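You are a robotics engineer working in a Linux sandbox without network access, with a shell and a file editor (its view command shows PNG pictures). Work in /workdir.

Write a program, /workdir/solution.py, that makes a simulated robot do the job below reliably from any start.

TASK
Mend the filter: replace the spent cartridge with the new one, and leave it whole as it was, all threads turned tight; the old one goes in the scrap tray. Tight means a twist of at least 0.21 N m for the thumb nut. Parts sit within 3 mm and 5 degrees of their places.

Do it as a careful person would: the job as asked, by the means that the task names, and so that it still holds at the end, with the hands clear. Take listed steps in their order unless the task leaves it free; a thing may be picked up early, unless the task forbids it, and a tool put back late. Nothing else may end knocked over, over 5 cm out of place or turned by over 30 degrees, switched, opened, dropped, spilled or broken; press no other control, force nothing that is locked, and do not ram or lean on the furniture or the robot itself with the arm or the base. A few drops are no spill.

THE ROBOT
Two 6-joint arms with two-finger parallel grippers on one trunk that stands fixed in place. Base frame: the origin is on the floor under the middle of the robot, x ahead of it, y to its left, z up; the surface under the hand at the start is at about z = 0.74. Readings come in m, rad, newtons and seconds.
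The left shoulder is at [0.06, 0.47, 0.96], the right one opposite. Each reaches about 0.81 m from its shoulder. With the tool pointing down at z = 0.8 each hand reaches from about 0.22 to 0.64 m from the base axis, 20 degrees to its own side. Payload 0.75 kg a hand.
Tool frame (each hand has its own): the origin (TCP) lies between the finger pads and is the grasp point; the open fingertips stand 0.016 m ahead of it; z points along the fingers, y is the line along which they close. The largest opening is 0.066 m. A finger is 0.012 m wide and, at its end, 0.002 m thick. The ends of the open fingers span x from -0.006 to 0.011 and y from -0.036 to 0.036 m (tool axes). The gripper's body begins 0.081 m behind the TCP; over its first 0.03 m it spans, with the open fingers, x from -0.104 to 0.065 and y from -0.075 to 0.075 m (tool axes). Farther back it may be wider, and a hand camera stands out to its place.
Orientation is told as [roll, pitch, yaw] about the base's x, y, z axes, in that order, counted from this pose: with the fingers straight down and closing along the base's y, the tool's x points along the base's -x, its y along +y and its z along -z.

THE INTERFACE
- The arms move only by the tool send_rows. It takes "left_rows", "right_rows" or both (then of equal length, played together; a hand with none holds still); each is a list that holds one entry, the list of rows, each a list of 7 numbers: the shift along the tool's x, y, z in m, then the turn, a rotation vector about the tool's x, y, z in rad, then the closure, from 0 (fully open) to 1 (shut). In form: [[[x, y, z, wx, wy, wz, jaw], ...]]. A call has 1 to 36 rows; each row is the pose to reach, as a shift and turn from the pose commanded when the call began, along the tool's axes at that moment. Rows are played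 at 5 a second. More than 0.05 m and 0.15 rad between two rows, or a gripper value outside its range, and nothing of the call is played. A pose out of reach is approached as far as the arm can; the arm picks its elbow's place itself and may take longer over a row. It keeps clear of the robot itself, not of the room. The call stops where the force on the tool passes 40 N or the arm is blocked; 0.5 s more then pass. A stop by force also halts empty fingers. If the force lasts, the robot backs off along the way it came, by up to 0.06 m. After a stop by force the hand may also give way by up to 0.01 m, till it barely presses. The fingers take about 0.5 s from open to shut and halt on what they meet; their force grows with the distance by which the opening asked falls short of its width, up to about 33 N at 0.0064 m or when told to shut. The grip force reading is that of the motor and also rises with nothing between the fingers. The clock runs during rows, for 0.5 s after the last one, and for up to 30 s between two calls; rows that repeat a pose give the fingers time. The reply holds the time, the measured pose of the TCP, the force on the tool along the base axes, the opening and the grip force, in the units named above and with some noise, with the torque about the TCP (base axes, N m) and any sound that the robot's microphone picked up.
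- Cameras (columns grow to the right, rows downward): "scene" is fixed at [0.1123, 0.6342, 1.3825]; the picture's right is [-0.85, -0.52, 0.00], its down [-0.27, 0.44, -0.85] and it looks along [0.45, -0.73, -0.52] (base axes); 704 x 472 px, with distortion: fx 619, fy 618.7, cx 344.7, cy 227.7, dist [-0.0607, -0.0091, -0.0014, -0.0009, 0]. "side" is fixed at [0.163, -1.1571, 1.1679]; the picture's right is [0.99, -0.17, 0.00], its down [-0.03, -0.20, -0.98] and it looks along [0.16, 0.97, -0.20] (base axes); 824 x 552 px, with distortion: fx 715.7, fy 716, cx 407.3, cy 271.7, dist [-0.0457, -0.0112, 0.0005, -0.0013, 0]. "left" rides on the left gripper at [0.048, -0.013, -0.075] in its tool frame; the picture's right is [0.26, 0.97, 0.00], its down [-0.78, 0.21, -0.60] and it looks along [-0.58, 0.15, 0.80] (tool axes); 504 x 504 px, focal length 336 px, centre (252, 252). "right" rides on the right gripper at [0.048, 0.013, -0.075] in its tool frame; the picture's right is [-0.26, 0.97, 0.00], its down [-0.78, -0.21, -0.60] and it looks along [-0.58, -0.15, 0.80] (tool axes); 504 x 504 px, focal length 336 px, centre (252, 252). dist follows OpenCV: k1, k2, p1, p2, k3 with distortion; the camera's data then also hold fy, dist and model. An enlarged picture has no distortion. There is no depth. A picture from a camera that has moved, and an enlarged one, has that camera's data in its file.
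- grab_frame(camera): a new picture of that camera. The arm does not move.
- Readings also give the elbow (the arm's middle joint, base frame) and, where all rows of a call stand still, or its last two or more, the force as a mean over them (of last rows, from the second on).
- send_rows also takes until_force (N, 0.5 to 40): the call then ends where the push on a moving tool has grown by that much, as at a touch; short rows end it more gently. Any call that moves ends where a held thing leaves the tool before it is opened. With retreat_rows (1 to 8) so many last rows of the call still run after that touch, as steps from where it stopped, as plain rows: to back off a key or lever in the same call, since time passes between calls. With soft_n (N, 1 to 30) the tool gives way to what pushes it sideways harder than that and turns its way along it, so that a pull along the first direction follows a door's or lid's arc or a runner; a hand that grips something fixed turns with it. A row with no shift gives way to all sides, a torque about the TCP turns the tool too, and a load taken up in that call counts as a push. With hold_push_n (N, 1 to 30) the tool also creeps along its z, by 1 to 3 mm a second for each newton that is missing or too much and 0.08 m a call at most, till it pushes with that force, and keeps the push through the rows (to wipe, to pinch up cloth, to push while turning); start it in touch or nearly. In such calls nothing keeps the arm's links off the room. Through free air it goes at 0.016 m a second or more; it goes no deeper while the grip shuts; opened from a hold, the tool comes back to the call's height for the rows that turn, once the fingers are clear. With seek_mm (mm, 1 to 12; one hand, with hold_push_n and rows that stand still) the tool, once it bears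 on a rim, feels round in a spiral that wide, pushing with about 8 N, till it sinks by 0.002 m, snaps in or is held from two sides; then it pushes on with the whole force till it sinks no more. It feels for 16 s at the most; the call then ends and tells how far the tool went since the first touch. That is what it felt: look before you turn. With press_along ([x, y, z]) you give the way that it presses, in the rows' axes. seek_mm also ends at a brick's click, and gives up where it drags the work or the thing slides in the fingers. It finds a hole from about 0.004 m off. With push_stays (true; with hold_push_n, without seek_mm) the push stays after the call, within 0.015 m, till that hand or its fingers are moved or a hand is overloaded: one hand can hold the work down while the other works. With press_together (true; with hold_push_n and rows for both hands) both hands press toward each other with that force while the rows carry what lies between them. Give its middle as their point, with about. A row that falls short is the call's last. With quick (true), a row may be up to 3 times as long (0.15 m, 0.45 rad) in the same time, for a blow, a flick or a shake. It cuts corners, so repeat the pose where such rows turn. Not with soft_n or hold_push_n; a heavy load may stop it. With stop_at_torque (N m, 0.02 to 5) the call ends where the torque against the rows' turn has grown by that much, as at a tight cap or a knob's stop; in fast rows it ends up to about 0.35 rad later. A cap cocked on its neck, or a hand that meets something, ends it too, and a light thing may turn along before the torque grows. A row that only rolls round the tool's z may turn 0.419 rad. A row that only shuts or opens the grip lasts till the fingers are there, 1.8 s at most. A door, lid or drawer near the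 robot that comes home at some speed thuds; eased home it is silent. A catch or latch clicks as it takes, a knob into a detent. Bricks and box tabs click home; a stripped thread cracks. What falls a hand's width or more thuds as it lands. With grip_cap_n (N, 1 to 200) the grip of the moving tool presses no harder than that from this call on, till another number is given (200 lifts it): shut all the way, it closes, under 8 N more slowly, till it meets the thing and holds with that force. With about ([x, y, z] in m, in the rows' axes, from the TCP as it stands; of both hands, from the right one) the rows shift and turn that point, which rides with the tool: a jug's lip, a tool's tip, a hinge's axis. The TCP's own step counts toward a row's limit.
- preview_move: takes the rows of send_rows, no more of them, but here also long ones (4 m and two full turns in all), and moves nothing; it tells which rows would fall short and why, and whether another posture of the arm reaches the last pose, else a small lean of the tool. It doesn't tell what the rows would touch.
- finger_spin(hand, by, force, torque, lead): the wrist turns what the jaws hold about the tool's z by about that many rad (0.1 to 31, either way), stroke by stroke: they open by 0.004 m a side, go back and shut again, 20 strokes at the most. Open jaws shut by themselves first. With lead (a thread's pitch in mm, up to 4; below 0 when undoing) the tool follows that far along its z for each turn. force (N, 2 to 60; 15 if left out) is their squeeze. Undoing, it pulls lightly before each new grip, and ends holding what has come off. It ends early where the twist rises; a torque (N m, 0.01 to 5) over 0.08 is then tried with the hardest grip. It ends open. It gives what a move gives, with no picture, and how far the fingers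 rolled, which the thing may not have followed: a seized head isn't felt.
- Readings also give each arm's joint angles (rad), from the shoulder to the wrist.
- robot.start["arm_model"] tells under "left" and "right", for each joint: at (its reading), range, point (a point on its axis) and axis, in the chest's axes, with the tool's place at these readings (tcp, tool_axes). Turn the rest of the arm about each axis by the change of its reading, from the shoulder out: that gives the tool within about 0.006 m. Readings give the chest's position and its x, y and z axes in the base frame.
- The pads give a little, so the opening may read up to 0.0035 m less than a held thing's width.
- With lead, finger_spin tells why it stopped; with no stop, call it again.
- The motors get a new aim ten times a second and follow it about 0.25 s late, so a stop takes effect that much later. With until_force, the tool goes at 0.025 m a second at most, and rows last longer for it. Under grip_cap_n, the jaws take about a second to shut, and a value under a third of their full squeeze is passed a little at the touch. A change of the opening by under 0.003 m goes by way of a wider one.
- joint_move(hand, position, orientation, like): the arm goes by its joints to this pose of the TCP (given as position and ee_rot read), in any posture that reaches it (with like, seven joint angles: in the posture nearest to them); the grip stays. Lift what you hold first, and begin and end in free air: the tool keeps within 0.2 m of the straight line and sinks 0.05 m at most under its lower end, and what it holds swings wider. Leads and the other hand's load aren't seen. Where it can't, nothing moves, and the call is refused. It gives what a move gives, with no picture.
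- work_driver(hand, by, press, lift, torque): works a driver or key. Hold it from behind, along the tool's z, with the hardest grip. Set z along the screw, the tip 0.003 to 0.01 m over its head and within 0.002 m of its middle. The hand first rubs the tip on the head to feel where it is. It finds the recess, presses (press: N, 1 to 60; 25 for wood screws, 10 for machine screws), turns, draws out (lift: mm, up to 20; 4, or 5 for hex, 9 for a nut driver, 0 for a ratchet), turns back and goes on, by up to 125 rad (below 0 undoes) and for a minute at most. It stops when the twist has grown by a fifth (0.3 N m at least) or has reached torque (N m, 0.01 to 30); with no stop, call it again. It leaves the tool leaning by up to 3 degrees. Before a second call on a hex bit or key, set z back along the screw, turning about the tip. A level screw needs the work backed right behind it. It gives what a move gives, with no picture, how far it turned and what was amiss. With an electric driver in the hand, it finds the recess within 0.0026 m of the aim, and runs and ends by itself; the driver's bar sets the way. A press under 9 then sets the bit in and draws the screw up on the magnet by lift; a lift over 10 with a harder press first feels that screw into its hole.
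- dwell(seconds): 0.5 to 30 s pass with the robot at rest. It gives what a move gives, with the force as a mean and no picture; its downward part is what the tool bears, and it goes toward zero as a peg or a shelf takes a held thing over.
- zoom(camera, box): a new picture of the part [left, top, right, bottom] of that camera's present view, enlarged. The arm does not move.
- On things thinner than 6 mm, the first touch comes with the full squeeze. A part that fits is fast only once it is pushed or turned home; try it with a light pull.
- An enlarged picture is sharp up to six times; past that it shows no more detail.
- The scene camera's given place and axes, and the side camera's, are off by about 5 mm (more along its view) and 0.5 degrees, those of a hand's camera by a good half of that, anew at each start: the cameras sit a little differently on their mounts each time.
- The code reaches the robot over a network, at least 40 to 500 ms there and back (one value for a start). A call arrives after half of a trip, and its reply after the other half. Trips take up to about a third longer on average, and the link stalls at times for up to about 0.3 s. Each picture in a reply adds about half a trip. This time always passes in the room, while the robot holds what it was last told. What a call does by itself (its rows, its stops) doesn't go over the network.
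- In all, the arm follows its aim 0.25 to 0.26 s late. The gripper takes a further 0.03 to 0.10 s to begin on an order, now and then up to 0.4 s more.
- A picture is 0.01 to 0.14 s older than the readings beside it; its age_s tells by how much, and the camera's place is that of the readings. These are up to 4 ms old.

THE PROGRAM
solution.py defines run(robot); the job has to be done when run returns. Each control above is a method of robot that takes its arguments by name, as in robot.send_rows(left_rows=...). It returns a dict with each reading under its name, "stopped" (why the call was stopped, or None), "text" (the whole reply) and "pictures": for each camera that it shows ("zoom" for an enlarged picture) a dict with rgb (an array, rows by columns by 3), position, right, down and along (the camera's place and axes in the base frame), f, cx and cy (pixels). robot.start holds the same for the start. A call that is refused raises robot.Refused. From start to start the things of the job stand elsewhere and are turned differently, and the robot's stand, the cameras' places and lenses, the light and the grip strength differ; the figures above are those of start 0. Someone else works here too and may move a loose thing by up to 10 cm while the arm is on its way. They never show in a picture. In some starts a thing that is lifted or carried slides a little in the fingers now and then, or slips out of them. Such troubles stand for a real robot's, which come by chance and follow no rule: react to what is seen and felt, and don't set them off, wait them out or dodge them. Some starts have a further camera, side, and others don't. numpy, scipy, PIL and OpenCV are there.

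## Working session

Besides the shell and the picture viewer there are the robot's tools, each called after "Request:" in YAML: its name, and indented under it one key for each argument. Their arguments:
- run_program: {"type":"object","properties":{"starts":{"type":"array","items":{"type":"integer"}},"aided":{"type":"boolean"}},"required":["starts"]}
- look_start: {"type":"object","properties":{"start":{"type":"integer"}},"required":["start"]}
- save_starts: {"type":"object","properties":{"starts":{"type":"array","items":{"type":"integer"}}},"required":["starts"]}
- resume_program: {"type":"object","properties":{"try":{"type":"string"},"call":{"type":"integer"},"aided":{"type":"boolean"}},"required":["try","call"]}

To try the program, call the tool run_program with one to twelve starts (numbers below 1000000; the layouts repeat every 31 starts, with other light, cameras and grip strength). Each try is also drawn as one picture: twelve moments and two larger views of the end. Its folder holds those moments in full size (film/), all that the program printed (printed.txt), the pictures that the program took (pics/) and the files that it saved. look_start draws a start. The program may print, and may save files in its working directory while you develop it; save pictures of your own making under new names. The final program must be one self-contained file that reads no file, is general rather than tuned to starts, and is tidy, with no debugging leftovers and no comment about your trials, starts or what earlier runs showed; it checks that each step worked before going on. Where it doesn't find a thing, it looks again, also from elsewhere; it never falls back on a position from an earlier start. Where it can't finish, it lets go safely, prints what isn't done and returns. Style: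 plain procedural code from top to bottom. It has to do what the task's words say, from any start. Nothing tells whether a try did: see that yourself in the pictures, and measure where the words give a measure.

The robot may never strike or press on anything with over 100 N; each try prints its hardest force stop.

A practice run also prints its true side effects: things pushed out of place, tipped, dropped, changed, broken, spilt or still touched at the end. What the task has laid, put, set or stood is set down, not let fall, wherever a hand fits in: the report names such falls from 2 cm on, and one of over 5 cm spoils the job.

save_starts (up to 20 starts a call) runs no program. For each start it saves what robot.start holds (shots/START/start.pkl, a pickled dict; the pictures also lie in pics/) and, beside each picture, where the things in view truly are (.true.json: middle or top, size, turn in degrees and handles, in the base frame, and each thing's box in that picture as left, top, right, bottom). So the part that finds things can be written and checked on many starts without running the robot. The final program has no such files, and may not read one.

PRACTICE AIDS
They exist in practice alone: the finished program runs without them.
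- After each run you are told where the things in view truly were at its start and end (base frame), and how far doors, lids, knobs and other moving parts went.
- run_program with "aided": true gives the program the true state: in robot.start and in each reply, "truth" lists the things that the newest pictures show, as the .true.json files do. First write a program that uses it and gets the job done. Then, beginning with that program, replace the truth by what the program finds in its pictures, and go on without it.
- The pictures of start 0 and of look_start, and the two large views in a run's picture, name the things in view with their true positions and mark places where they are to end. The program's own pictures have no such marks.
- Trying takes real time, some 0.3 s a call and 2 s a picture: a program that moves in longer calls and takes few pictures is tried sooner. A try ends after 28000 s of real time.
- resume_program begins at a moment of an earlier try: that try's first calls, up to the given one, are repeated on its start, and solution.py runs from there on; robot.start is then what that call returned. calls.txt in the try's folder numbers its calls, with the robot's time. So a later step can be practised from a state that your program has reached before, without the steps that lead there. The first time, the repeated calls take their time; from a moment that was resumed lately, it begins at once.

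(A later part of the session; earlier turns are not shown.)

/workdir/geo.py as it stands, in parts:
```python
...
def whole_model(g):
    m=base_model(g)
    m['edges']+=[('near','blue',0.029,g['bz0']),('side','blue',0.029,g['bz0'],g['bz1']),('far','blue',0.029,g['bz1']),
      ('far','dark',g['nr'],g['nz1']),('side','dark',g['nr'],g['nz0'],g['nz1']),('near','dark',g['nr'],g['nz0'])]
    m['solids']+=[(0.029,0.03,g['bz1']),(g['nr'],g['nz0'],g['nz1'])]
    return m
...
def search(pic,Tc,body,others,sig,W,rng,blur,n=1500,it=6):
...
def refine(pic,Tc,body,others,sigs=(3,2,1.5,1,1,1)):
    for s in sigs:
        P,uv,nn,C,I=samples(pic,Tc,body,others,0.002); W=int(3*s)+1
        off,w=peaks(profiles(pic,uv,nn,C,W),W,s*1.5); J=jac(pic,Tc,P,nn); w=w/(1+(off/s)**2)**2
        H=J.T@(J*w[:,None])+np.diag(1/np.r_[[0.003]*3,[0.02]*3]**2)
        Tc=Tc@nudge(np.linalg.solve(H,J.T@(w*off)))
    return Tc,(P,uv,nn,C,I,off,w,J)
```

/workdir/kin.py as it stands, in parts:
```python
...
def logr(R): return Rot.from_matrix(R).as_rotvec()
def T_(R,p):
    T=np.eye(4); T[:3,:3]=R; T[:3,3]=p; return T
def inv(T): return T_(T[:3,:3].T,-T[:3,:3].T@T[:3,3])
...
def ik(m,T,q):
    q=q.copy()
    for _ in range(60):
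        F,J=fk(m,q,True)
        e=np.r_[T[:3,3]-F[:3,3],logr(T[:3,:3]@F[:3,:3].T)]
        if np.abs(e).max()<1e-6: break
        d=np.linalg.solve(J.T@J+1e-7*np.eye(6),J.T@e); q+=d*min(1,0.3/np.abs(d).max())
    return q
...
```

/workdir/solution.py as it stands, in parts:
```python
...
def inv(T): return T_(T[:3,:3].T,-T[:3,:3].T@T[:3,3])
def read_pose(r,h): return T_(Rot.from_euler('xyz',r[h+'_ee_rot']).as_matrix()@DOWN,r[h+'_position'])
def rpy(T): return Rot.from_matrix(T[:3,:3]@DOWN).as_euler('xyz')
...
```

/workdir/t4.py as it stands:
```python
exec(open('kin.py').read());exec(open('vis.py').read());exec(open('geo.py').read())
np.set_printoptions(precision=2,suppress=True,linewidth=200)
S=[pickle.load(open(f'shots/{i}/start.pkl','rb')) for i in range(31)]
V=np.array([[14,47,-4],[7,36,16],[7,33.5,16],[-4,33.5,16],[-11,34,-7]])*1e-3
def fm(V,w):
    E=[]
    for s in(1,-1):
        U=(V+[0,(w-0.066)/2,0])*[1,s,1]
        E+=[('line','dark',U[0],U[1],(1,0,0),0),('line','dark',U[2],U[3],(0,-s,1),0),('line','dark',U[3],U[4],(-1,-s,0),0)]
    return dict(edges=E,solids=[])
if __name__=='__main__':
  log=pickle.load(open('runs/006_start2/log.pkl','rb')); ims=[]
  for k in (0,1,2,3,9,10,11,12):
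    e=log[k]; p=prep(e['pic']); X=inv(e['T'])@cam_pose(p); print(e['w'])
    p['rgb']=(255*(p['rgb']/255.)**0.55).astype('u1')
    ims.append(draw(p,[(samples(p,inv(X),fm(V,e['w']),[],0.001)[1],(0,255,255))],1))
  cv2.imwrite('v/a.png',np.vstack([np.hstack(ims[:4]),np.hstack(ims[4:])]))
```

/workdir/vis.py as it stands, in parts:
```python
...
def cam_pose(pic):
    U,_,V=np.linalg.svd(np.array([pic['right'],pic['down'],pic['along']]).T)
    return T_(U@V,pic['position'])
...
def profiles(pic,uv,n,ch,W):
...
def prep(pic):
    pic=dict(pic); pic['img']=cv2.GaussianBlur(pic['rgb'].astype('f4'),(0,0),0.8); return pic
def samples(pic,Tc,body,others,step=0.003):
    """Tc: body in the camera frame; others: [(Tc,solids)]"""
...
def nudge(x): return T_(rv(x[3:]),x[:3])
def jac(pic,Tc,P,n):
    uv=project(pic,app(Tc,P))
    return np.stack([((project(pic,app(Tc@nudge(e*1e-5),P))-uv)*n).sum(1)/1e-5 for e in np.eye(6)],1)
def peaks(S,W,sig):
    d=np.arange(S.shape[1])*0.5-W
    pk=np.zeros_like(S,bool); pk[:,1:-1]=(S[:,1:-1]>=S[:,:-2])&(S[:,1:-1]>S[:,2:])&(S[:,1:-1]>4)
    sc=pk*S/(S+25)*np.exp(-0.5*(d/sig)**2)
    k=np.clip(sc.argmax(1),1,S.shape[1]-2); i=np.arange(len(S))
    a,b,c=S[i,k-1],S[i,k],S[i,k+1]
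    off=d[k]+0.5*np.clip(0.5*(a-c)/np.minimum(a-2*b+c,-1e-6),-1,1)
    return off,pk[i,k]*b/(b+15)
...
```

```bash
cd /workdir; export OPENBLAS_NUM_THREADS=1; cat > t6.py <<'E'
__name__='x'
exec(open('t4.py').read())
np.set_printoptions(precision=0,suppress=True,linewidth=200)
V=np.array([[12.36, 43.71, -4.0], [8.2, 35.32, 16.03], [7.07, 33.12, 16.3], [-1.49, 32.98, 16.1], [-9.66, 35.21, -7.0]])*1e-3
rng=np.random.default_rng(0); sig=np.r_[[0.003]*3,[0.003]*3]
g=dict(dr=0.0034,pa=0.052,pb=0.091,pt=0.0034,cr=0.037,cz0=0.004,cz1=0.038,bz0=0.126,bz1=0.132,nr=0.0161,nz0=0.141,nz1=0.155); body=whole_model(g)
fits=pickle.load(open('fits.pkl','rb'))
for k,e in enumerate(fits):
    pic=prep(e['pic'])
    if k%11==0:
        T0=inv(cam_pose(pic))@e['T']; T=search(pic,T0,fm(V,0.066),[],sig,45,rng,4)
        for s in (3,2,1,1,1):
            P,uv,nn,C,I=samples(pic,T,fm(V,0.066),[],0.001); W=3*s+1
            off,w=peaks(profiles(pic,uv,nn,C,W),W,s*1.5); J=jac(pic,T,P,nn); w=w/(1+(off/s)**2)**2*0.5
            d=inv(T0)@T; x=np.r_[d[:3,3],logr(d[:3,:3])]
            T=T@nudge(np.linalg.solve(J.T@(J*w[:,None])+np.diag(1/sig**2),J.T@(w*off)-x/sig**2))
        print(e['run'],e['h'])
    F=T_(np.eye(3),np.r_[e['F'][:2],0.74])
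    Tc=search(pic,e['Tc'],body,[],np.r_[[0.002]*3,[0.015]*3],20,rng,2)
    Tc,res=refine(pic,Tc,body,[],(2,2,1.5,1,1,1,1,1))
    true=F@inv(Tc)@T
    q=ik(e['m'],true,e['q'])
    if k<44: print('  q',e['q']*100,'d',(q-e['q'])*1000,'%.2f'%res[6].mean())
E
python3 t6.py
```

```text
005_start0 left
  q [ 94.  41. 136.  -0. 139.   6.] d [  2. -15.  15.  -8.   2. -51.] 0.42
  q [ 93.  58. 125.  -0. 134.   5.] d [  2. -11.  11.  -7.   2. -52.] 0.41
  q [ 96.  15. 187.  -3.  86.  10.] d [  1. -16.  21.  -8.  -8. -55.] 0.43
  q [ 94.  20. 198.  -6.  48.  10.] d [  0.  -8.  17.  -1. -13. -63.] 0.37
  q [102.  58. 112.  -0. 145.  64.] d [  6.  -8.   3. -10.  11. -47.] 0.46
  q [ 94.  50. 130.  -0. 138.   6.] d [  2. -12.  12.  -7.   3. -52.] 0.43
  q [ 83.  49. 131.  -0. 138. -55.] d [ -2. -10.  10.  -5.   3. -55.] 0.44
  q [ 93.  49. 131.   0. 137.   5.] d [  2. -12.  13.  -8.   2. -51.] 0.41
  q [ 93.  96.  29.   1. 217.   6.] d [  2. -50.  85.  -8. -29. -51.] 0.46
  q [124.  52. 111. -10. 148. 117.] d [ 12.  -5.  -2. -13.  15. -41.] 0.54
  q [ 94.  41. 140.  -0. 133.   7.] d [  3. -14.  15.  -8.   1. -51.] 0.42
005_start0 right
  q [ 98.  53. 116.  -0. 147.   7.] d [ -6. -33.  45.  29. -31.  41.] 0.46
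  q [ 96.  70. 103.  -0. 144.   4.] d [ -7. -31.  47.  29. -35.  40.] 0.39
  q [100.  25. 174.  -3.  89.   9.] d [ -5. -31.  46.  23. -38.  47.] 0.41
  q [ 98.  29. 185.  -5.  52.   9.] d [ -5. -25.  45.  10. -44.  62.] 0.40
  q [105.  72.  88.  -0. 155.  63.] d [ -4. -24.  34.  28. -20.  41.] 0.42
  q [ 98.  62. 110.  -0. 146.   6.] d [ -7. -31.  46.  28. -32.  41.] 0.42
  q [ 87.  61. 112.   0. 145. -55.] d [-11. -34.  50.  31. -37.  37.] 0.40
  q [ 97.  61. 111.  -0. 146.   5.] d [ -6. -32.  47.  29. -33.  41.] 0.41
  q [ 98.  99.  27.   1. 207.   5.] d [ -7. -82. 142.  27. -77.  36.] 0.43
  q [128.  54. 115. -13. 133. 118.] d [  5. -15.  20.  23. -10.  53.] 0.44
  q [ 98.  45. 141.  -1. 119.   6.] d [ -7. -32.  47.  28. -36.  41.] 0.43
005_start4 left
  q [ 82.  40. 137.  -0. 138.   6.] d [ 13. -14.  18. -30. -10. -17.] 0.46
  q [ 80.  57. 126.  -0. 134.   4.] d [ 13. -11.  19. -31. -14. -17.] 0.42
  q [ 84.  14. 188.  -3.  86.  10.] d [ 14. -15.  27. -34. -23. -16.] 0.49
  q [ 82.  19. 198.  -7.  48.  11.] d [ 13.  -8.  24. -36. -28. -17.] 0.42
  q [ 90.  58. 114.  -0. 145.  64.] d [ 18.  -9.  13. -37.  -8.  -9.] 0.48
  q [ 82.  49. 132.   0. 138.   6.] d [ 14. -13.  20. -31. -13. -16.] 0.46
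  q [ 71.  48. 133.  -0. 137. -55.] d [  8. -10.  15. -26.  -7. -22.] 0.45
  q [ 81.  48. 133.   0. 137.   5.] d [ 14. -13.  20. -31. -12. -15.] 0.46
  q [ 82.  95.  31.   1. 216.   6.] d [ 13. -43.  77. -28. -36. -10.] 0.49
  q [112.  52. 112. -10. 148. 116.] d [ 26.  -1.   4. -44.  -1.  -0.] 0.51
  q [ 82.  41. 142.  -0. 133.   6.] d [ 14. -15.  21. -31. -14. -16.] 0.48
005_start4 right
  q [ 96.  99.  31.  -0. 185.   5.] d [   1. -121.  222.   20. -132.  -65.] 0.44
  q [ 96. 105.  24.  -0. 188.   5.] d [   1. -119.  237.   19. -131.  -67.] 0.45
  q [ 99.  33. 148.  -3. 107.   9.] d [  6. -43.  58.  14. -52. -60.] 0.44
  q [ 97.  34. 161.  -4.  71.   9.] d [  4. -35.  53.  10. -56. -57.] 0.43
  q [104.  97.  28.  -2. 184.  57.] d [   5. -119.  203.   17. -125.  -59.] 0.44
  q [ 96.  74.  79.  -2. 161.  -0.] d [  1. -58.  90.  20. -67. -65.] 0.44
  q [ 86.  74.  78.  -1. 160. -59.] d [ -5. -58.  90.  24. -66. -70.] 0.41
  q [ 96.  73.  79.  -1. 161.  -1.] d [  1. -58.  90.  20. -66. -67.] 0.44
  q [ 96.  96.  27.  -1. 195.  -1.] d [   1. -139.  221.   21. -145.  -63.] 0.43
  q [127.  48. 124. -20. 116. 116.] d [ 16. -28.  37.   4. -35. -43.] 0.44
  q [ 96.  44. 140.  -2. 104.  -0.] d [  2. -40.  59.  19. -57. -67.] 0.45
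005_start1 left
005_start1 right
```

```bash
mkdir -p /workdir/src; cd /workdir/src; cat > a_head.py <<'E'
"""Replace the cartridge of the water filter.

The nut and the bell are taken off and stood on the table, the spent cartridge is set in the
scrap tray, and the new cartridge, the bell and the nut go on in that order. The arms' readings
are corrected by fitting the outline of the filter in the hand cameras, and while one hand
lowers a part the other one watches it. Lengths are in metres, angles in radians.
"""
import cv2
import numpy as np
from scipy.spatial.transform import Rotation
import pickle  #D

HANDS = ('left', 'right')
OTHER = {'left': 'right', 'right': 'left'}
TABLE = 0.74
UP = np.array([0.0, 0.0, 1.0])
DOWN = np.diag([-1.0, 1.0, -1.0])


class Unfinished(Exception):
    """The job cannot be carried further."""


# ---------------------------------------------------------------- poses

def turn(vector):
    return Rotation.from_rotvec(vector).as_matrix()


def turn_vector(matrix):
    return Rotation.from_matrix(matrix).as_rotvec()


def pose(position, rotation=np.eye(3)):
    T = np.eye(4)
    T[:3, :3], T[:3, 3] = rotation, position
    return T


def inverse(T):
    return pose(-T[:3, :3].T @ T[:3, 3], T[:3, :3].T)


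def apply(T, points):
    return points @ T[:3, :3].T + T[:3, 3]


def nudge(x):
    return pose(x[:3], turn(x[3:]))


def between(A, B):
    """The shift and turn that lead from pose A to pose B, in A's axes."""
    D = inverse(A) @ B
    return np.r_[D[:3, 3], turn_vector(D[:3, :3])]


def shifted(T, shift):
    return pose(T[:3, 3] + shift, T[:3, :3])


def at_height(T, z):
    return shifted(T, UP * (z - T[2, 3]))


def lean(T):
    return np.arccos(np.clip(T[2, 2], -1, 1))


def gap(a, b):
    return np.hypot(a[0] - b[0], a[1] - b[1])


def nearest_rotation(columns):
    U, _, V = np.linalg.svd(np.array(columns).T)
    return U @ V


E
cat > b_arm.py <<'E'
# ---------------------------------------------------------------- arms

JOINTS = [0, 1, 3, 4, 5, 6]
FRICTION = np.array([3.0, 14.0, 7.0, 3.0, 4.0, 3.0]) * 1e-3    # half the dead band of each joint
SAG = np.array([0.0, 20.0, 9.0, 0.0, 2.0, 0.0]) * 1e-3
OPENING = 0.066


def make_arm(start, hand):
    model, chest = start['arm_model'][hand], np.array(start['chest position'])
    axes = np.array(model['axis'])[JOINTS]
    return {'at': np.array(model['at'])[JOINTS], 'range': np.array(model['range'])[JOINTS],
            'points': np.array(model['point'])[JOINTS] + chest,
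            'axes': axes / np.linalg.norm(axes, axis=1, keepdims=True),
            'tool': pose(np.array(model['tcp']) + chest, nearest_rotation(model['tool_axes'])),
            'error': np.zeros(9), 'mount': np.eye(4), 'sag': np.zeros(6), 'jaw': 0.0,
            'holds': None}


def forward(arm, q):
    """The tool's pose and the Jacobian at joint angles q."""
    T, axes, points = np.eye(4), [], []
    for axis, point, angle in zip(arm['axes'], arm['points'], q - arm['at']):
        axes.append(T[:3, :3] @ axis)
        points.append(apply(T, point))
        R = cv2.Rodrigues(axis * angle)[0]
        T = T @ pose(point - R @ point, R)
    T = T @ arm['tool']
    return T, np.vstack([np.cross(axes, T[:3, 3] - np.array(points)).T, np.array(axes).T])


def miss(goal, T):
    return np.r_[goal[:3, 3] - T[:3, 3], turn_vector(goal[:3, :3] @ T[:3, :3].T)]


def backward(arm, goal, q):
    """Joint angles near q for a pose; the forearm is kept from rolling where the wrist is straight."""
    weight = np.r_[1, 1, 1, 0.1, 0.1, 0.1]
    keep = np.diag([0, 0, 0, 1e-6, 0, 0])
    q = q.copy()
    for _ in range(40):
        T, J = forward(arm, q)
        J = J * weight[:, None]
        step = np.linalg.solve(J.T @ J + keep + 1e-6 * np.eye(6),
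                               J.T @ (miss(goal, T) * weight) - keep @ q)
        q += step * min(1.0, 0.3 / (np.abs(step).max() + 1e-12))
        q[2] = max(q[2], 0.25)
        if np.abs(step).max() < 1e-5:
            break
    return q


def true_pose(arm, q=None, error=None):
    q = arm['q'] if q is None else q
    error = arm['error'] if error is None else error
    return shifted(forward(arm, q + error[:6])[0], error[6:])


def joints_for(arm, goal, q):
    offsets, shift = arm['error'][:6], arm['error'][6:]
    return backward(arm, shifted(goal, -shift), q + offsets) - offsets


def note(S, reply):
    """Keeps the readings of a reply; the joint angles are sharpened with the finer tool pose."""
    for hand in HANDS:
        arm = S[hand]
        q = np.array(reply[hand + '_joint angles'])[JOINTS]
        read = pose(reply[hand + '_position'],
                    Rotation.from_euler('xyz', reply[hand + '_ee_rot']).as_matrix() @ DOWN)
        T, J = forward(arm, q)
        weight = np.r_[4, 4, 4, 1, 1, 1]
        J = J * weight[:, None]
        arm['q'] = q + np.linalg.solve(J.T @ J + np.eye(6), J.T @ (miss(read, T) * weight))
        arm['read'] = read
        arm['width'] = reply[hand + '_gripper_width']
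        arm['wrench'] = np.r_[reply.get(hand + '_mean force', reply[hand + '_force']),
                              reply[hand + '_torque']]
    S['reply'] = reply  #D
    return reply


def sag(arm, q):
    return SAG + arm['sag']


def play(S, hand, aims, **options):
    """Sends joint aims as rows. Returns the reason for a stop, or None."""
    arm = S[hand]
    poses, last = [], arm['command']
    for q in aims:
        T = forward(arm, q)[0]
        step = between(last, T)
        count = int(max(np.linalg.norm(step[:3]) / 0.047, np.linalg.norm(step[3:]) / 0.14)) + 1
        poses += [last @ nudge(step * k / count) for k in range(1, count + 1)]
        last = T
    for first in range(0, len(poses), 36):
        part = poses[first:first + 36]
        rows = [[*between(arm['command'], T).tolist(), arm['jaw']] for T in part]
        reply = note(S, S['robot'].send_rows(**{hand + '_rows': [rows]}, **options))
        arm['command'] = part[-1]
        LOG.append(dict(kind='move', hand=hand, q=arm['q'], aim=aims[-1], w=arm['wrench'], t=reply['time'], stopped=reply['stopped'], holds=arm['holds']))  #D
        if reply['stopped']:
            print('STOP', reply['stopped'])  #D
            return reply['stopped']
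    arm['aim'] = aims[-1]
    return None


def follow(S, hand, path):
    """Takes the joints along a path, leading each by its friction, and leaves them at rest."""
    arm = S[hand]
    path = np.array([arm['q']] + list(path))
    steps = np.diff(path, axis=0)
    sides = np.clip(steps / 4e-4, -1, 1)
    aims = [q - sag(arm, q) + side * FRICTION for q, side in zip(path[1:], sides)]
    first = path[0] - sag(arm, path[0]) + sides[0] * FRICTION
    stopped = play(S, hand, [first] + aims + [aims[-1]] * 2 + [path[-1] - sag(arm, path[-1])])
    LOG[-1].update(goal=path[-1], side=sides[-1], start=path[0])  #D
    return stopped


def move(S, hand, *goals, pace=0.03):
    """Moves the true tool in straight lines through the goals, by at most pace a row."""
    arm = S[hand]
    T, q, path = true_pose(arm), arm['q'], []
    for goal in goals:
        step = between(T, goal)
        count = int(max(np.linalg.norm(step[:3]) / pace, np.linalg.norm(step[3:]) / 0.11)) + 1
        for k in range(1, count + 1):
            q = joints_for(arm, T @ nudge(step * k / count), q)
            path.append(q)
        T = goal
    return follow(S, hand, path)


def settle(S, hand, goal, within=0.0008, tries=4):
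    """Repeats a move until the readings agree with the goal."""
    for _ in range(tries):
        off = between(true_pose(S[hand]), goal)
        if np.linalg.norm(off[:3]) < within and np.linalg.norm(off[3:]) < 12 * within:
            break
        move(S, hand, goal, pace=0.01)
    return np.linalg.norm(between(true_pose(S[hand]), goal)[:3])


def set_jaw(S, hand, jaw, rows=4, **options):
    S[hand]['jaw'] = float(jaw)
    play(S, hand, [S[hand]['aim']] * rows, **options)
    return S[hand]['width']


def heading(arm, position):
    away = position[:2] - arm['points'][1, :2]
    return np.arctan2(away[1], away[0])


def tool_pose(arm, position, tilt, roll=0.0):
    """The tool at a position, pointing down and leaning away from its shoulder by tilt."""
    rotation = turn(UP * (heading(arm, position) + roll)) @ turn([0, -tilt, 0]) @ DOWN
    return pose(position, rotation)


def stretch(arm, T):
    """How far the wrist is from the shoulder with the tool at T."""
    wrist = T[:3, 3] - 0.2 * T[:3, 2] - arm['error'][6:]
    return np.linalg.norm(wrist - arm['points'][1])


def least_tilt(arm, position, limit=0.59):
    """The least tilt with which the arm reaches a position."""
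    for tilt in np.arange(0, 1.3, 0.005):
        if stretch(arm, tool_pose(arm, position, tilt)) < limit:
            break
    return tilt


E
cat > c_see.py <<'E'
# ---------------------------------------------------------------- outlines in pictures

# What falls across an edge, from the inside of a thing to its outside, as weights on R, G, B.
CHANNELS = {'blue': (-1, 0, 1), 'plate': (1.3, -2.2, 0.9), 'dark': (-0.33, -0.33, -0.33),
            'light': (0.33, 0.33, 0.33), 'white': (0.6, -0.6, 1), 'any': (0, 0, 0)}


def project(picture, points):
    """Pixels of points given in the camera's frame."""
    depth = np.maximum(points[..., 2], 1e-3)
    x, y = points[..., 0] / depth, points[..., 1] / depth
    if picture.get('dist') is not None:
        k1, k2, p1, p2, k3 = picture['dist']
        s = np.minimum(x * x + y * y, 1.0)
        g = 1 + s * (k1 + s * (k2 + s * k3))
        x, y = (x * g + 2 * p1 * x * y + p2 * (s + 2 * x * x),
                y * g + p1 * (s + 2 * y * y) + 2 * p2 * x * y)
    return np.stack([picture['f'] * x + picture['cx'] - 0.5,
                     picture.get('fy', picture['f']) * y + picture['cy'] - 0.5], -1)


def camera_pose(picture):
    return pose(picture['position'],
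                nearest_rotation([picture['right'], picture['down'], picture['along']]))


def prepare(picture):
    """Adds the smoothed image, scaled to a standard brightness, and the camera's pose."""
    image = cv2.GaussianBlur(picture['rgb'].astype(np.float32), (0, 0), 0.8)
    image *= 190 / max(np.percentile(image[::4, ::4, 1], 85), 60)
    return dict(picture, image=image, pose=camera_pose(picture),
                masked=np.zeros(image.shape[:2], np.uint8))


def outline(edges, eye, spacing):
    """Points of a thing's edges as seen from eye: place, tangent, way out, channel, edge number."""
    parts = []
    for number, (kind, channel, *size) in enumerate(edges):
        if kind == 'line':
            a, b, out = map(np.array, size[:3])
            count = max(3, int(np.linalg.norm(b - a) / spacing))
            points = a + np.outer((np.arange(count) + 0.5) / count, b - a)
            if (eye - a) @ out > 0:
                points = points - UP * size[3]
            along = np.tile((b - a) / np.linalg.norm(b - a), (count, 1))
            out = np.tile(out, (count, 1))
        elif kind == 'sides':
            radius, low, high = size
            if np.hypot(*eye[:2]) < 1.3 * radius:
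                continue
            count = max(3, int((high - low) / spacing))
            half = np.arccos(radius / np.hypot(*eye[:2]))
            angle = np.repeat(np.arctan2(eye[1], eye[0]) + np.array([-half, half]), count)
            out = np.c_[np.cos(angle), np.sin(angle), 0 * angle]
            heights = low + (high - low) * (np.arange(count) + 0.5) / count
            points = radius * out + np.outer(np.tile(heights, 2), UP)
            along = np.tile(UP, (2 * count, 1))
        else:
            radius, height = size
            angle = np.linspace(0, 2 * np.pi, max(16, int(2 * np.pi * radius / spacing)), False)
            out = np.c_[np.cos(angle), np.sin(angle), 0 * angle]
            if kind != 'ring':
                out = out[(out @ eye > radius) == (kind == 'near')]
            points, along = radius * out + UP * height, np.cross(UP, out)
        parts.append((points, along, out, np.tile(CHANNELS[channel], (len(points), 1)),
                      np.full(len(points), number)))
    return [np.concatenate(column) for column in zip(*parts)]


def hidden(points, eye, solids):
    """Which points lie behind one of the upright cylinders (radius, low, high)."""
    ray = eye - points
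    a = (ray[:, :2] ** 2).sum(1) + 1e-12
    b = (points[:, :2] * ray[:, :2]).sum(1)
    rise = np.where(np.abs(ray[:, 2]) < 1e-9, 1e-9, ray[:, 2])
    result = np.zeros(len(points), bool)
    for radius, low, high in solids:
        root = np.sqrt(np.maximum(b * b - a * ((points[:, :2] ** 2).sum(1) - radius ** 2), 0))
        ends = np.sort([(low - points[:, 2]) / rise, (high - points[:, 2]) / rise], axis=0)
        enter = np.maximum(np.maximum((-b - root) / a, ends[0]), 0)
        leave = np.minimum(np.minimum((-b + root) / a, ends[1]), 1)
        result |= (leave - enter) * np.linalg.norm(ray, axis=1) > 0.002
    return result


def visible_edges(picture, T, shape, covers, spacing):
    """The edge points in sight of a thing at T: place, pixel, normal in the picture, channel."""
    seen = inverse(picture['pose']) @ T
    eye = inverse(seen)[:3, 3]
    points, along, out, channel, number = outline(shape['edges'], eye, spacing)
    good = (apply(seen, points)[:, 2] > 0.02) & ~hidden(points, eye, shape['solids'])
    for other, solids in covers:
        into = inverse(other) @ T
        good &= ~hidden(apply(into, points), apply(into, eye), solids)
    pixel = project(picture, apply(seen, points))
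    along = project(picture, apply(seen, points + 1e-4 * along)) - pixel
    out = project(picture, apply(seen, points + 1e-4 * out)) - pixel
    normal = np.c_[along[:, 1], -along[:, 0]] / (np.linalg.norm(along, axis=1)[:, None] + 1e-12)
    normal[(normal * out).sum(1) < 0] *= -1
    good &= (pixel > 3).all(1) & (pixel < np.array(picture['masked'].shape[::-1]) - 4).all(1)
    good[good] = picture['masked'][pixel[good, 1].astype(int), pixel[good, 0].astype(int)] == 0
    return points[good], pixel[good], normal[good], channel[good], number[good]


def sample(image, pixels):
    return cv2.remap(image, pixels[..., 0].astype(np.float32), pixels[..., 1].astype(np.float32),
                     cv2.INTER_LINEAR, borderMode=cv2.BORDER_REPLICATE)


def contrast(drop, channel):
    """How well the colour drops (points, places, 3) agree with each point's channel."""
    strength = np.einsum('npc,nc->np', drop, channel)
    free = ~channel.any(1)
    strength[free] = np.linalg.norm(drop[free], axis=2) / 1.7
    return np.maximum(strength, 0)


def profiles(picture, pixel, normal, channel, reach):
    """Edge strength at every half pixel up to reach on both sides of each point."""
    places = np.arange(-reach - 1, reach + 1.01, 0.5)
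    colour = sample(picture['image'], pixel[:, None] + normal[:, None] * places[None, :, None])
    return contrast(colour[:, :-4] - colour[:, 4:], channel)


def nearest_peaks(strength, reach, width):
    """For each profile the offset of its most likely edge, and how clear that edge is."""
    places = np.arange(strength.shape[1]) * 0.5 - reach
    peak = np.zeros(strength.shape, bool)
    middle = strength[:, 1:-1]
    peak[:, 1:-1] = (middle >= strength[:, :-2]) & (middle > strength[:, 2:]) & (middle > 4)
    score = peak * strength / (strength + 25) * np.exp(-0.5 * (places / width) ** 2)
    rows, k = np.arange(len(strength)), np.clip(score.argmax(1), 1, strength.shape[1] - 2)
    a, b, c = strength[rows, k - 1], strength[rows, k], strength[rows, k + 1]
    fine = np.clip(0.5 * (a - c) / np.minimum(a - 2 * b + c, -1e-6), -1, 1)
    return places[k] + 0.5 * fine, peak[rows, k] * b / (b + 10)


def edge_motion(picture, T, points, normal):
    """How far each edge point moves along its normal for each nudge of the thing."""
    seen = inverse(picture['pose']) @ T
    pixel = project(picture, apply(seen, points))
    return np.stack([((project(picture, apply(seen @ nudge(e), points)) - pixel) * normal).sum(1)
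                     for e in 1e-5 * np.eye(6)], 1) / 1e-5


def search(picture, T, shape, covers, spread, rng):
    """A rough pose near T, by drawing ever narrower clouds of poses and scoring their edges."""
    points, pixel, normal, channel, _ = visible_edges(picture, T, shape, covers, shape['spacing'] * 2)
    if len(points) < 8:
        return T
    motion = edge_motion(picture, T, points, normal) @ spread
    wander = np.median(np.linalg.norm(motion, axis=1))
    reach = int(np.clip(4 * wander, 8, 90))
    strength = profiles(picture, pixel, normal, channel, reach)
    strength = (strength / (strength + 20)).astype(np.float32)
    mean, cloud = np.zeros(6), np.eye(6)
    for level in range(7):
        blur = max(0.8, 0.3 * wander * 0.65 ** level)
        soft = cv2.GaussianBlur(strength, (int(blur * 8) | 1, 1), 2 * blur) * np.sqrt(blur)
        draws = rng.multivariate_normal(mean, cloud, 1200)
        draws[0] = mean
        column = np.clip(((draws @ motion.T + reach) * 2 + 0.5).astype(int), 0, soft.shape[1] - 1)
        score = soft[np.arange(len(soft)), column].sum(1) - 0.3 * (draws ** 2).sum(1)
        best = draws[np.argsort(-score)[:30]]
        mean, cloud = best[:10].mean(0), 1.3 * np.cov(best.T) + 1e-5 * np.eye(6)
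    return T @ nudge(spread @ mean)


def refine(picture, T, shape, covers, prior, spread):
    """Draws the outline onto the nearest edges. Returns the pose, its match and its points."""
    stiffness = np.linalg.inv(spread @ spread.T)
    for width in (3, 2, 1.5, 1, 1, 1):
        points, pixel, normal, channel, _ = visible_edges(picture, T, shape, covers, shape['spacing'])
        if len(points) < 15:
            return T, 0.0, 0
        reach = int(3 * width) + 1
        off, weight = nearest_peaks(profiles(picture, pixel, normal, channel, reach), reach, 1.5 * width)
        weight = weight / (1 + (off / (1.3 * width)) ** 2) ** 2
        J = edge_motion(picture, T, points, normal)
        T = T @ nudge(np.linalg.solve(J.T @ (J * weight[:, None]) / 2 + stiffness,
                                      J.T @ (weight * off) / 2 - stiffness @ between(prior, T)))
    return T, weight.mean(), len(points)


def fit(picture, prior, shape, spread, covers=(), tries=3):
    """The pose of a thing expected at prior, with its match (0 to 1) and number of edge points.

    spread is the square root of the prior's covariance, in the thing's own axes.
    """
    rng = np.random.default_rng(0)
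    stiffness = np.linalg.inv(spread @ spread.T)
    results = [refine(picture, prior, shape, covers, prior, spread)]
    for _ in range(tries):
        rough = search(picture, prior, shape, covers, spread, rng)
        rough = search(picture, rough, shape, covers, 0.3 * spread, rng)
        results.append(refine(picture, rough, shape, covers, prior, spread))
    merit = [match * count - 0.5 * between(prior, T) @ stiffness @ between(prior, T)
             for T, match, count in results]
    best = results[int(np.argmax(merit))]
    picture.setdefault('marks', []).append(visible_edges(picture, best[0], shape, covers, shape['spacing'] * 1.5)[1])  #D
    return best


E
cat > z_dbg.py <<'E'
LOG = []  #D
def show(S, picture, name):  #D
    im = picture['rgb'][:, :, ::-1].copy()  #D
    im = cv2.resize(im, None, fx=1.5, fy=1.5, interpolation=cv2.INTER_CUBIC)  #D
    for k, uv in enumerate(picture.get('marks', [])):  #D
        for u, v in uv: cv2.circle(im, (int(((u + .5) * 1.5 - .5) * 16), int(((v + .5) * 1.5 - .5) * 16)), 14, [(0, 255, 255), (255, 0, 255), (0, 0, 255)][k % 3], -1, cv2.LINE_AA, 4)  #D
    S['n'] = S.get('n', 0) + 1  #D
    cv2.putText(im, '%d %s' % (S['n'], name), (5, 20), 0, 0.7, (0, 0, 255), 2)  #D
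    cv2.imwrite('d%03d.jpg' % S['n'], im)  #D
    LOG.append(dict(kind='pic', n=S['n'], name=name, pic={k: v for k, v in picture.items() if k not in ('image', 'marks')}, things={k: v.copy() for k, v in S['at'].items()}))  #D
def truth(S, name):  #D
    for t in S['reply'].get('truth', []):  #D
        if t['name'] == name: return t['centre'], 'yaw', t['yaw'], 'tilt', t['tilt']  #D
def mm(x): return np.round(np.array(x) * 1000, 1).tolist()  #D
E
cat > d_shapes.py <<'E'
# ---------------------------------------------------------------- the things

PLATE_EDGES = ([('line', 'plate', (s * 0.052, -0.091, 0.0034), (s * 0.052, 0.091, 0.0034), (s, 0, 0), 0.0034) for s in (-1, 1)]
               + [('line', 'plate', (-0.052, s * 0.091, 0.0034), (0.052, s * 0.091, 0.0034), (0, s, 0), 0.0034) for s in (-1, 1)])
SHAPES = {
    'base': {'edges': PLATE_EDGES + [('near', 'blue', 0.037, 0.004), ('sides', 'blue', 0.037, 0.006, 0.036), ('far', 'blue', 0.037, 0.038)],
             'solids': [(0.037, 0.004, 0.038)], 'spacing': 0.0025},
    'bell': {'edges': [('near', 'blue', 0.029, 0.096), ('sides', 'blue', 0.029, 0.096, 0.102), ('far', 'blue', 0.029, 0.102)],
             'solids': [(0.029, 0.0, 0.102)], 'spacing': 0.002},
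    'nut': {'edges': [('far', 'dark', 0.0161, 0.021), ('sides', 'dark', 0.0161, 0.007, 0.021), ('near', 'dark', 0.0161, 0.007)],
            'solids': [(0.0161, 0.007, 0.021), (0.008, 0.0, 0.007)], 'spacing': 0.0015},
}
SEAT = {'base': 0.0, 'spent': 0.030, 'new': 0.030, 'bell': 0.030, 'nut': 0.134}

# One finger of the open hand in the tool's frame: outer edge, tip, inner edge.
FINGER = np.array([[12.36, 43.71, -4.0], [8.2, 35.32, 16.03], [7.07, 33.12, 16.3],
                   [-1.49, 32.98, 16.1], [-9.66, 35.21, -7.0]]) * 1e-3


def finger_shape():
    edges = []
    for side in (1, -1):
        p = FINGER * [1, side, 1]
        edges += [('line', 'dark', p[0], p[1], (1, 0, 0), 0), ('line', 'dark', p[2], p[3], (0, -side, 1), 0),
                  ('line', 'dark', p[3], p[4], (-1, -side, 0), 0)]
    return {'edges': edges, 'solids': [], 'spacing': 0.0006}


def assembled(names):
    """The base with the named parts on their seats, as one shape."""
    shape = {'edges': list(SHAPES['base']['edges']), 'solids': list(SHAPES['base']['solids']), 'spacing': 0.0025}
    for name in names:
        z = SEAT[name]
        shape['edges'] += [(kind, channel, radius, *(h + z for h in heights)) for kind, channel, radius, *heights in SHAPES[name]['edges']]
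        shape['solids'] += [(radius, low + z, high + z) for radius, low, high in SHAPES[name]['solids']]
    return shape


FIRST_DOUBT = np.array([0.012, 0.012, 0.012, 0.03, 0.03, 0.045, 0.006, 0.006, 0.003])
LATER_DOUBT = np.array([0.003, 0.003, 0.003, 0.008, 0.008, 0.008, 0.002, 0.002, 0.002])


def calibrate_mount(S, hand):
    """Finds from the open fingers how the camera really sits on the hand."""
    arm = S[hand]
    picture = prepare(S['robot'].grab_frame(camera=hand)['pictures'][hand])
    T, match, count = fit(picture, arm['read'], finger_shape(), np.diag([0.003] * 3 + [0.002] * 3), tries=4)
    arm['mount'] = inverse(T) @ arm['read']
    print('mount', hand, mm(between(arm['read'], T)), round(match, 2)); show(S, picture, 'mount')  #D
    return match


def photo(S, hand, target=None, size=None):
    """A picture from a hand with the camera's corrected pose; enlarged round target if given."""
    arm = S[hand]
    if target is None:
        picture = prepare(S['robot'].grab_frame(camera=hand)['pictures'][hand])
    else:
        lens = S['robot'].start['pictures'][hand]
        seen = apply(inverse(true_pose(arm) @ arm['mount'] @ arm['camera']), target)
        width = lens['rgb'].shape[0]
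        half = np.clip(lens['f'] * size / seen[2], width / 12, width / 2)
        u, v = np.clip(project(lens, seen), half, width - half)
        box = [int(u - half), int(v - half), int(u + half), int(v + half)]
        picture = prepare(S['robot'].zoom(camera=hand, box=box)['pictures']['zoom'])
    picture['on_arm'] = inverse(forward(arm, arm['q'])[0]) @ picture['pose']
    picture['pose'] = true_pose(arm) @ arm['mount'] @ picture['on_arm']
    seen = inverse(arm['mount'] @ arm['camera'])
    for side in (1, -1):
        corners = np.array([[9, 35, 17], [8, 32, 17], [-3, 32, 17], [-26, 38, -50], [-26, 80, -50], [24, 62, -45]]) * 1e-3
        corners = (corners + [0, (arm['width'] - OPENING) / 2, 0]) * [1, side, 1]
        hull = cv2.convexHull(np.clip(project(picture, apply(seen, corners)), -3e4, 3e4).astype(np.int32))
        cv2.fillConvexPoly(picture['masked'], hull, 1)
        cv2.polylines(picture['masked'], [hull], True, 1, 5)
    return picture


def locate_hand(S, hand, picture, shape, covers=(), doubt=LATER_DOUBT):
    """Corrects the arm's error from where the filter shows in its picture. Returns the match."""
    arm, base = S[hand], S['at']['base']
    camera = arm['mount'] @ picture['on_arm']

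    def apparent(error):
        return picture['pose'] @ inverse(true_pose(arm, error=error) @ camera) @ base

    A = np.stack([between(base, apparent(arm['error'] + e)) / 1e-5 for e in 1e-5 * np.eye(9)], 1) * doubt
    T, match, count = fit(picture, base, shape, np.linalg.cholesky(A @ A.T), covers, tries=5 if doubt is FIRST_DOUBT else 2)
    before = true_pose(arm)  #D
    if match > 0.3 and count > 60:
        for _ in range(3):
            arm['error'] = arm['error'] + doubt * (np.linalg.pinv(A) @ between(apparent(arm['error']), T))
        picture['pose'] = true_pose(arm) @ camera
    print('  hand', hand, 'fix', mm(miss(true_pose(arm), before)), 'match %.2f' % match, count)  #D
    return match if count > 60 else 0.0


E
cat > ../exp4.py <<'E'
def begin(robot):
    S={'robot':robot,'at':{}}
    for h in HANDS: S[h]=make_arm(robot.start,h)
    note(S,robot.start)
    for h in HANDS:
        arm=S[h]; arm['camera']=inverse(arm['read'])@camera_pose(robot.start['pictures'][h])
        T=tool_pose(arm,np.array([0.27,0.25 if h=='left' else -0.25,1.03]),0.05)
        arm['park']=T
        note(S,robot.joint_move(hand=h,position=T[:3,3].tolist(),orientation=Rotation.from_matrix(T[:3,:3]@DOWN).as_euler('xyz').tolist()))
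        arm['command']=T; arm['aim']=backward(arm,T,arm['q'])
    th={t['name']:t for t in robot.start['truth']}
    S['at']['base']=pose(np.r_[th['filter bell']['centre'][:2],TABLE])
    return S
def view(S,h,back,z,tilt):
    arm=S[h]; F=S['at']['base'][:3,3]; a=heading(arm,F)
    return tool_pose(arm,np.r_[F[0]-back*np.cos(a),F[1]-back*np.sin(a),z],tilt)
def job(robot):
    S=begin(robot); F=S['at']['base'][:3,3]; whole=assembled(['bell','nut'])
    for h in ('right','left'):
        move(S,h,view(S,h,0.12,0.98,0.05)); calibrate_mount(S,h)
        p=photo(S,h); locate_hand(S,h,p,whole,doubt=FIRST_DOUBT); show(S,p,'first'); print(mm(S[h]['error']))
        if h=='right': move(S,h,S[h]['park'])
    h='left'; arm=S[h]
    tilt=least_tilt(arm,np.r_[F[:2],0.915],0.598); print('tilt',tilt)
    G=tool_pose(arm,np.r_[F[:2],0.894],tilt)
    for goal in (tool_pose(arm,np.r_[F[:2],0.925],least_tilt(arm,np.r_[F[:2],0.925],0.598)),G,G):
        print('settle',mm(settle(S,h,goal)))
        p=photo(S,h); locate_hand(S,h,p,whole); show(S,p,'nut')
    print('settle',mm(settle(S,h,G)),truth(S,'thumb nut'))
    print('width',set_jaw(S,h,1),mm(between(G,true_pose(arm))))
    p=photo(S,h); show(S,p,'grip')
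    for k in range(6):
        r=note(S,robot.finger_spin(hand=h,by=-6.0,lead=-1.0,torque=0.6,force=25))
        print([l for l in r['text'].split('\n') if not l.startswith(('right_','chest','left_elbow'))]); print(mm(between(G,true_pose(arm))))
        p=photo(S,h); show(S,p,'spin'); r=note(S,robot.dwell(seconds=0.5)); print(truth(S,'thumb nut'))
        if arm['width']<0.034: break
def run(robot):
    try: job(robot)
    finally: pickle.dump(LOG,open('log.pkl','wb'))
E
cd ..; cat > sheet.py <<'E'
import cv2,numpy as np,sys,glob
d=sys.argv[1]; d=d if '/' in d else sorted(glob.glob('runs/*_start'+d))[-1]
ids=sys.argv[2:]
fs=[f'{d}/d{int(i):03d}.jpg' for i in ids] if ids else sorted(glob.glob(d+'/d*.jpg'))
n=len(fs); c=min(n,3) if n<=6 else 4 if n<=12 else 6; s=min(756,1900//c)
ims=[cv2.resize(cv2.imread(f),(s,s),interpolation=cv2.INTER_AREA) for f in fs]
while len(ims)%c: ims.append(ims[0]*0)
cv2.imwrite('v/a.png',np.vstack([np.hstack(ims[k:k+c]) for k in range(0,len(ims),c)]))
E
cat src/a_head.py src/b_arm.py src/c_see.py src/d_shapes.py src/z_dbg.py exp4.py > solution.py
```

```text
(no output)
```

Request:
run_program:
  starts: [8]
  aided: true

```text
start 8: the program ran to its end; ended at 376 s after 47 calls; force stops 0; side effects: none; picture: runs/007_start8/film.png
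truly, at the start (base frame, m): new cartridge middle [0.301, 0.159, 0.787], turned -8.0 degrees; filter bell middle [0.433, 0.07, 0.822], turned -90.0 degrees; thumb nut middle [0.433, 0.07, 0.884], turned -90.0 degrees; spent cartridge middle [0.433, 0.07, 0.817], turned -90.0 degrees; scrap top [0.423, -0.145, 0.744], turned -90.0 degrees; scrap tray middle [0.423, -0.145, 0.754], turned -90.0 degrees; plunger knob middle [0.353, 0.425, 0.752], turned -90.0 degrees; locking collar middle [0.448, 0.425, 0.751], turned -90.0 degrees
truly, at the end (base frame, m): new cartridge middle [0.301, 0.159, 0.787], turned -8.0 degrees; filter bell middle [0.432, 0.071, 0.822], turned -90.0 degrees; thumb nut middle [0.433, 0.07, 0.891], turned 78.0 degrees; spent cartridge middle [0.433, 0.07, 0.817], turned -90.0 degrees; scrap top [0.423, -0.145, 0.744], turned -90.0 degrees; scrap tray middle [0.423, -0.145, 0.754], turned -90.0 degrees; leaflet middle [0.701, -0.035, 0.873], turned -90.0 degrees; locking collar middle [0.448, 0.425, 0.751], turned -90.0 degrees; cane sugar box middle [0.348, -0.512, 0.755], turned 3.0 degrees; plunger knob middle [0.353, 0.425, 0.752], turned -90.0 degrees; spout middle [0.552, 0.437, 0.787], turned -90.0 degrees; shipping label middle [0.531, -0.492, 0.815], turned -90.0 degrees
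0.1', 'left_joint angles: [0.845, 0.763, 0.0, 0.962, -0.047, 1.401, 2.304]', 'fingers rolled: -6.004', 'strokes: 6']
[0.3, -0.5, 2.1, -8.8, -7.5, -2308.5]
([0.433, 0.07, 0.886], 'yaw', -115.0, 'tilt', 0)
['time: 153.0', 'left_position: [0.4326, 0.0662, 0.9024]', 'left_ee_rot: [-0.032, -0.042, 1.152]', 'left_force: [1.0, -1.9, 1.5]', 'left_mean force: [1.25, -1.18, 0.65]', 'left_torque: [0.07, 0.08, 0.01]', 'left_gripper_width: 0.0659', 'left_finger_force: 0.1', 'left_joint angles: [0.845, 0.756, 0.0, 0.934, -0.052, 1.44, 2.0]', 'fingers rolled: -6.004', 'strokes: 3']
[0.9, 0.8, -9.8, -15.8, -7.1, -2006.2]
([0.433, 0.07, 0.887], 'yaw', -133.0, 'tilt', 0)
['time: 236.9', 'left_position: [0.4341, 0.0614, 0.9079]', 'left_ee_rot: [-0.042, -0.004, 1.85]', 'left_force: [3.0, -3.6, 0.5]', 'left_mean force: [3.09, -3.52, 0.8]', 'left_torque: [0.0, 0.04, 0.03]', 'left_gripper_width: 0.0661', 'left_finger_force: 0.1', 'left_joint angles: [0.843, 0.773, 0.0, 0.885, -0.038, 1.47, 2.697]', 'fingers rolled: -4.904', 'strokes: 6']
[-3.6, -1.3, -15.4, -7.1, 3.0, -2704.5]
([0.433, 0.07, 0.888], 'yaw', 147.0, 'tilt', 0)
['time: 272.6', 'left_position: [0.4314, 0.067, 0.9074]', 'left_ee_rot: [-0.028, -0.031, 1.552]', 'left_force: [-3.9, 4.7, -1.4]', 'left_mean force: [-2.34, 2.49, -0.66]', 'left_torque: [-0.02, -0.09, 0.01]', 'left_gripper_width: 0.0458', 'left_finger_force: 0.1', 'left_joint angles: [0.841, 0.761, 0.0, 0.906, -0.042, 1.478, 2.395]', 'fingers rolled: -6.004', 'strokes: 3']
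[2.3, 0.5, -15.0, -29.7, 8.5, -2405.2]
([0.433, 0.07, 0.889], 'yaw', 130.0, 'tilt', 0)
['time: 307.1', 'left_position: [0.4325, 0.0644, 0.9093]', 'left_ee_rot: [-0.016, -0.04, 1.246]', 'left_force: [0.8, -0.2, 1.1]', 'left_mean force: [0.65, -0.95, 0.4]', 'left_torque: [0.03, 0.08, 0.02]', 'left_gripper_width: 0.0478', 'left_finger_force: 0.0', 'left_joint angles: [0.843, 0.777, 0.0, 0.874, -0.042, 1.497, 2.091]', 'fingers rolled: -6.004', 'strokes: 3']
[-0.3, -0.5, -16.7, -28.4, 12.3, -2098.9]
([0.433, 0.07, 0.89], 'yaw', 99.0, 'tilt', 0)
['time: 374.9', 'left_position: [0.4319, 0.0651, 0.9072]', 'left_ee_rot: [0.002, -0.042, 0.909]', 'left_force: [3.2, -3.8, 1.3]', 'left_mean force: [3.41, -3.63, 1.36]', 'left_torque: [0.08, 0.09, -0.01]', 'left_gripper_width: 0.0658', 'left_finger_force: 0.1', 'left_joint angles: [0.843, 0.777, 0.0, 0.88, -0.04, 1.494, 1.754]', 'fingers rolled: -6.004', 'strokes: 4']
[0.5, -0.5, -14.7, -26.5, 20.0, -1762.5]
([0.433, 0.07, 0.891], 'yaw', 78.0, 'tilt', 0)
```

```bash
cd /workdir; head -24 runs/007_start8/printed.txt | cut -c1-420; python3 sheet.py 8 3 5 7 8 9 14
```

```text
mount right [0.3, -2.2, 0.2, -0.8, 0.4, 1.8] 0.86
  hand right fix [-1.0, -7.9, 0.7, 0.9, 20.6, -16.7] match 0.58 350
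[-7.2, -2.3, 1.4, 16.9, 11.8, 10.4, 0.1, -5.4, 0.0]
mount left [-2.1, -0.5, 3.0, 0.8, -0.0, -1.4] 0.87
  hand left fix [-3.3, 6.3, 2.7, -19.9, 38.5, 34.8] match 0.61 362
[-10.2, -4.9, 0.4, 41.6, 16.1, 16.8, 1.7, 6.5, 0.6]
tilt 0.0
settle 0.6
  hand left fix [2.4, -1.7, -0.9, 3.3, 1.8, 4.3] match 0.48 328
settle 1.4
  hand left fix [0.2, -0.5, -0.7, 2.8, 1.8, -0.4] match 0.47 289
settle 2.3
  hand left fix [0.2, 0.2, 0.0, 0.9, 0.8, -0.9] match 0.48 288
settle 2.7 ([0.433, 0.07, 0.884], 'yaw', -90.0, 'tilt', 0)
width 0.0307 [-0.7, 0.2, -2.6, 0.1, -2.1, -1.5]
['time: 99.7', 'left_position: [0.432, 0.0648, 0.8906]', 'left_ee_rot: [-0.044, -0.026, 1.452]', 'left_force: [2.0, -3.4, 0.6]', 'left_mean force: [1.3, -1.62, 0.77]', 'left_torque: [0.07, 0.08, 0.03]', 'left_gripper_width: 0.0478', 'left_finger_force: 0.1', 'left_joint angles: [0.845, 0.763, 0.0, 0.962, -0.047, 1.401, 2.304]', 'fingers rolled: -6.004', 'strokes: 6']
[0.3, -0.5, 2.1, -8.8, -7.5, -2308.5]
([0.433, 0.07, 0.886], 'yaw', -115.0, 'tilt', 0)
['time: 153.0', 'left_position: [0.4326, 0.0662, 0.9024]', 'left_ee_rot: [-0.032, -0.042, 1.152]', 'left_force: [1.0, -1.9, 1.5]', 'left_mean force: [1.25, -1.18, 0.65]', 'left_torque: [0.07, 0.08, 0.01]', 'left_gripper_width: 0.0659', 'left_finger_force: 0.1', 'left_joint angles: [0.845, 0.756, 0.0, 0.934, -0.052, 1.44, 2.0]', 'fingers rolled: -6.004', 'strokes: 3']
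[0.9, 0.8, -9.8, -15.8, -7.1, -2006.2]
([0.433, 0.07, 0.887], 'yaw', -133.0, 'tilt', 0)
['time: 236.9', 'left_position: [0.4341, 0.0614, 0.9079]', 'left_ee_rot: [-0.042, -0.004, 1.85]', 'left_force: [3.0, -3.6, 0.5]', 'left_mean force: [3.09, -3.52, 0.8]', 'left_torque: [0.0, 0.04, 0.03]', 'left_gripper_width: 0.0661', 'left_finger_force: 0.1', 'left_joint angles: [0.843, 0.773, 0.0, 0.885, -0.038, 1.47, 2.697]', 'fingers rolled: -4.904', 'strokes: 6']
[-3.6, -1.3, -15.4, -7.1, 3.0, -2704.5]
([0.433, 0.07, 0.888], 'yaw', 147.0, 'tilt', 0)
```

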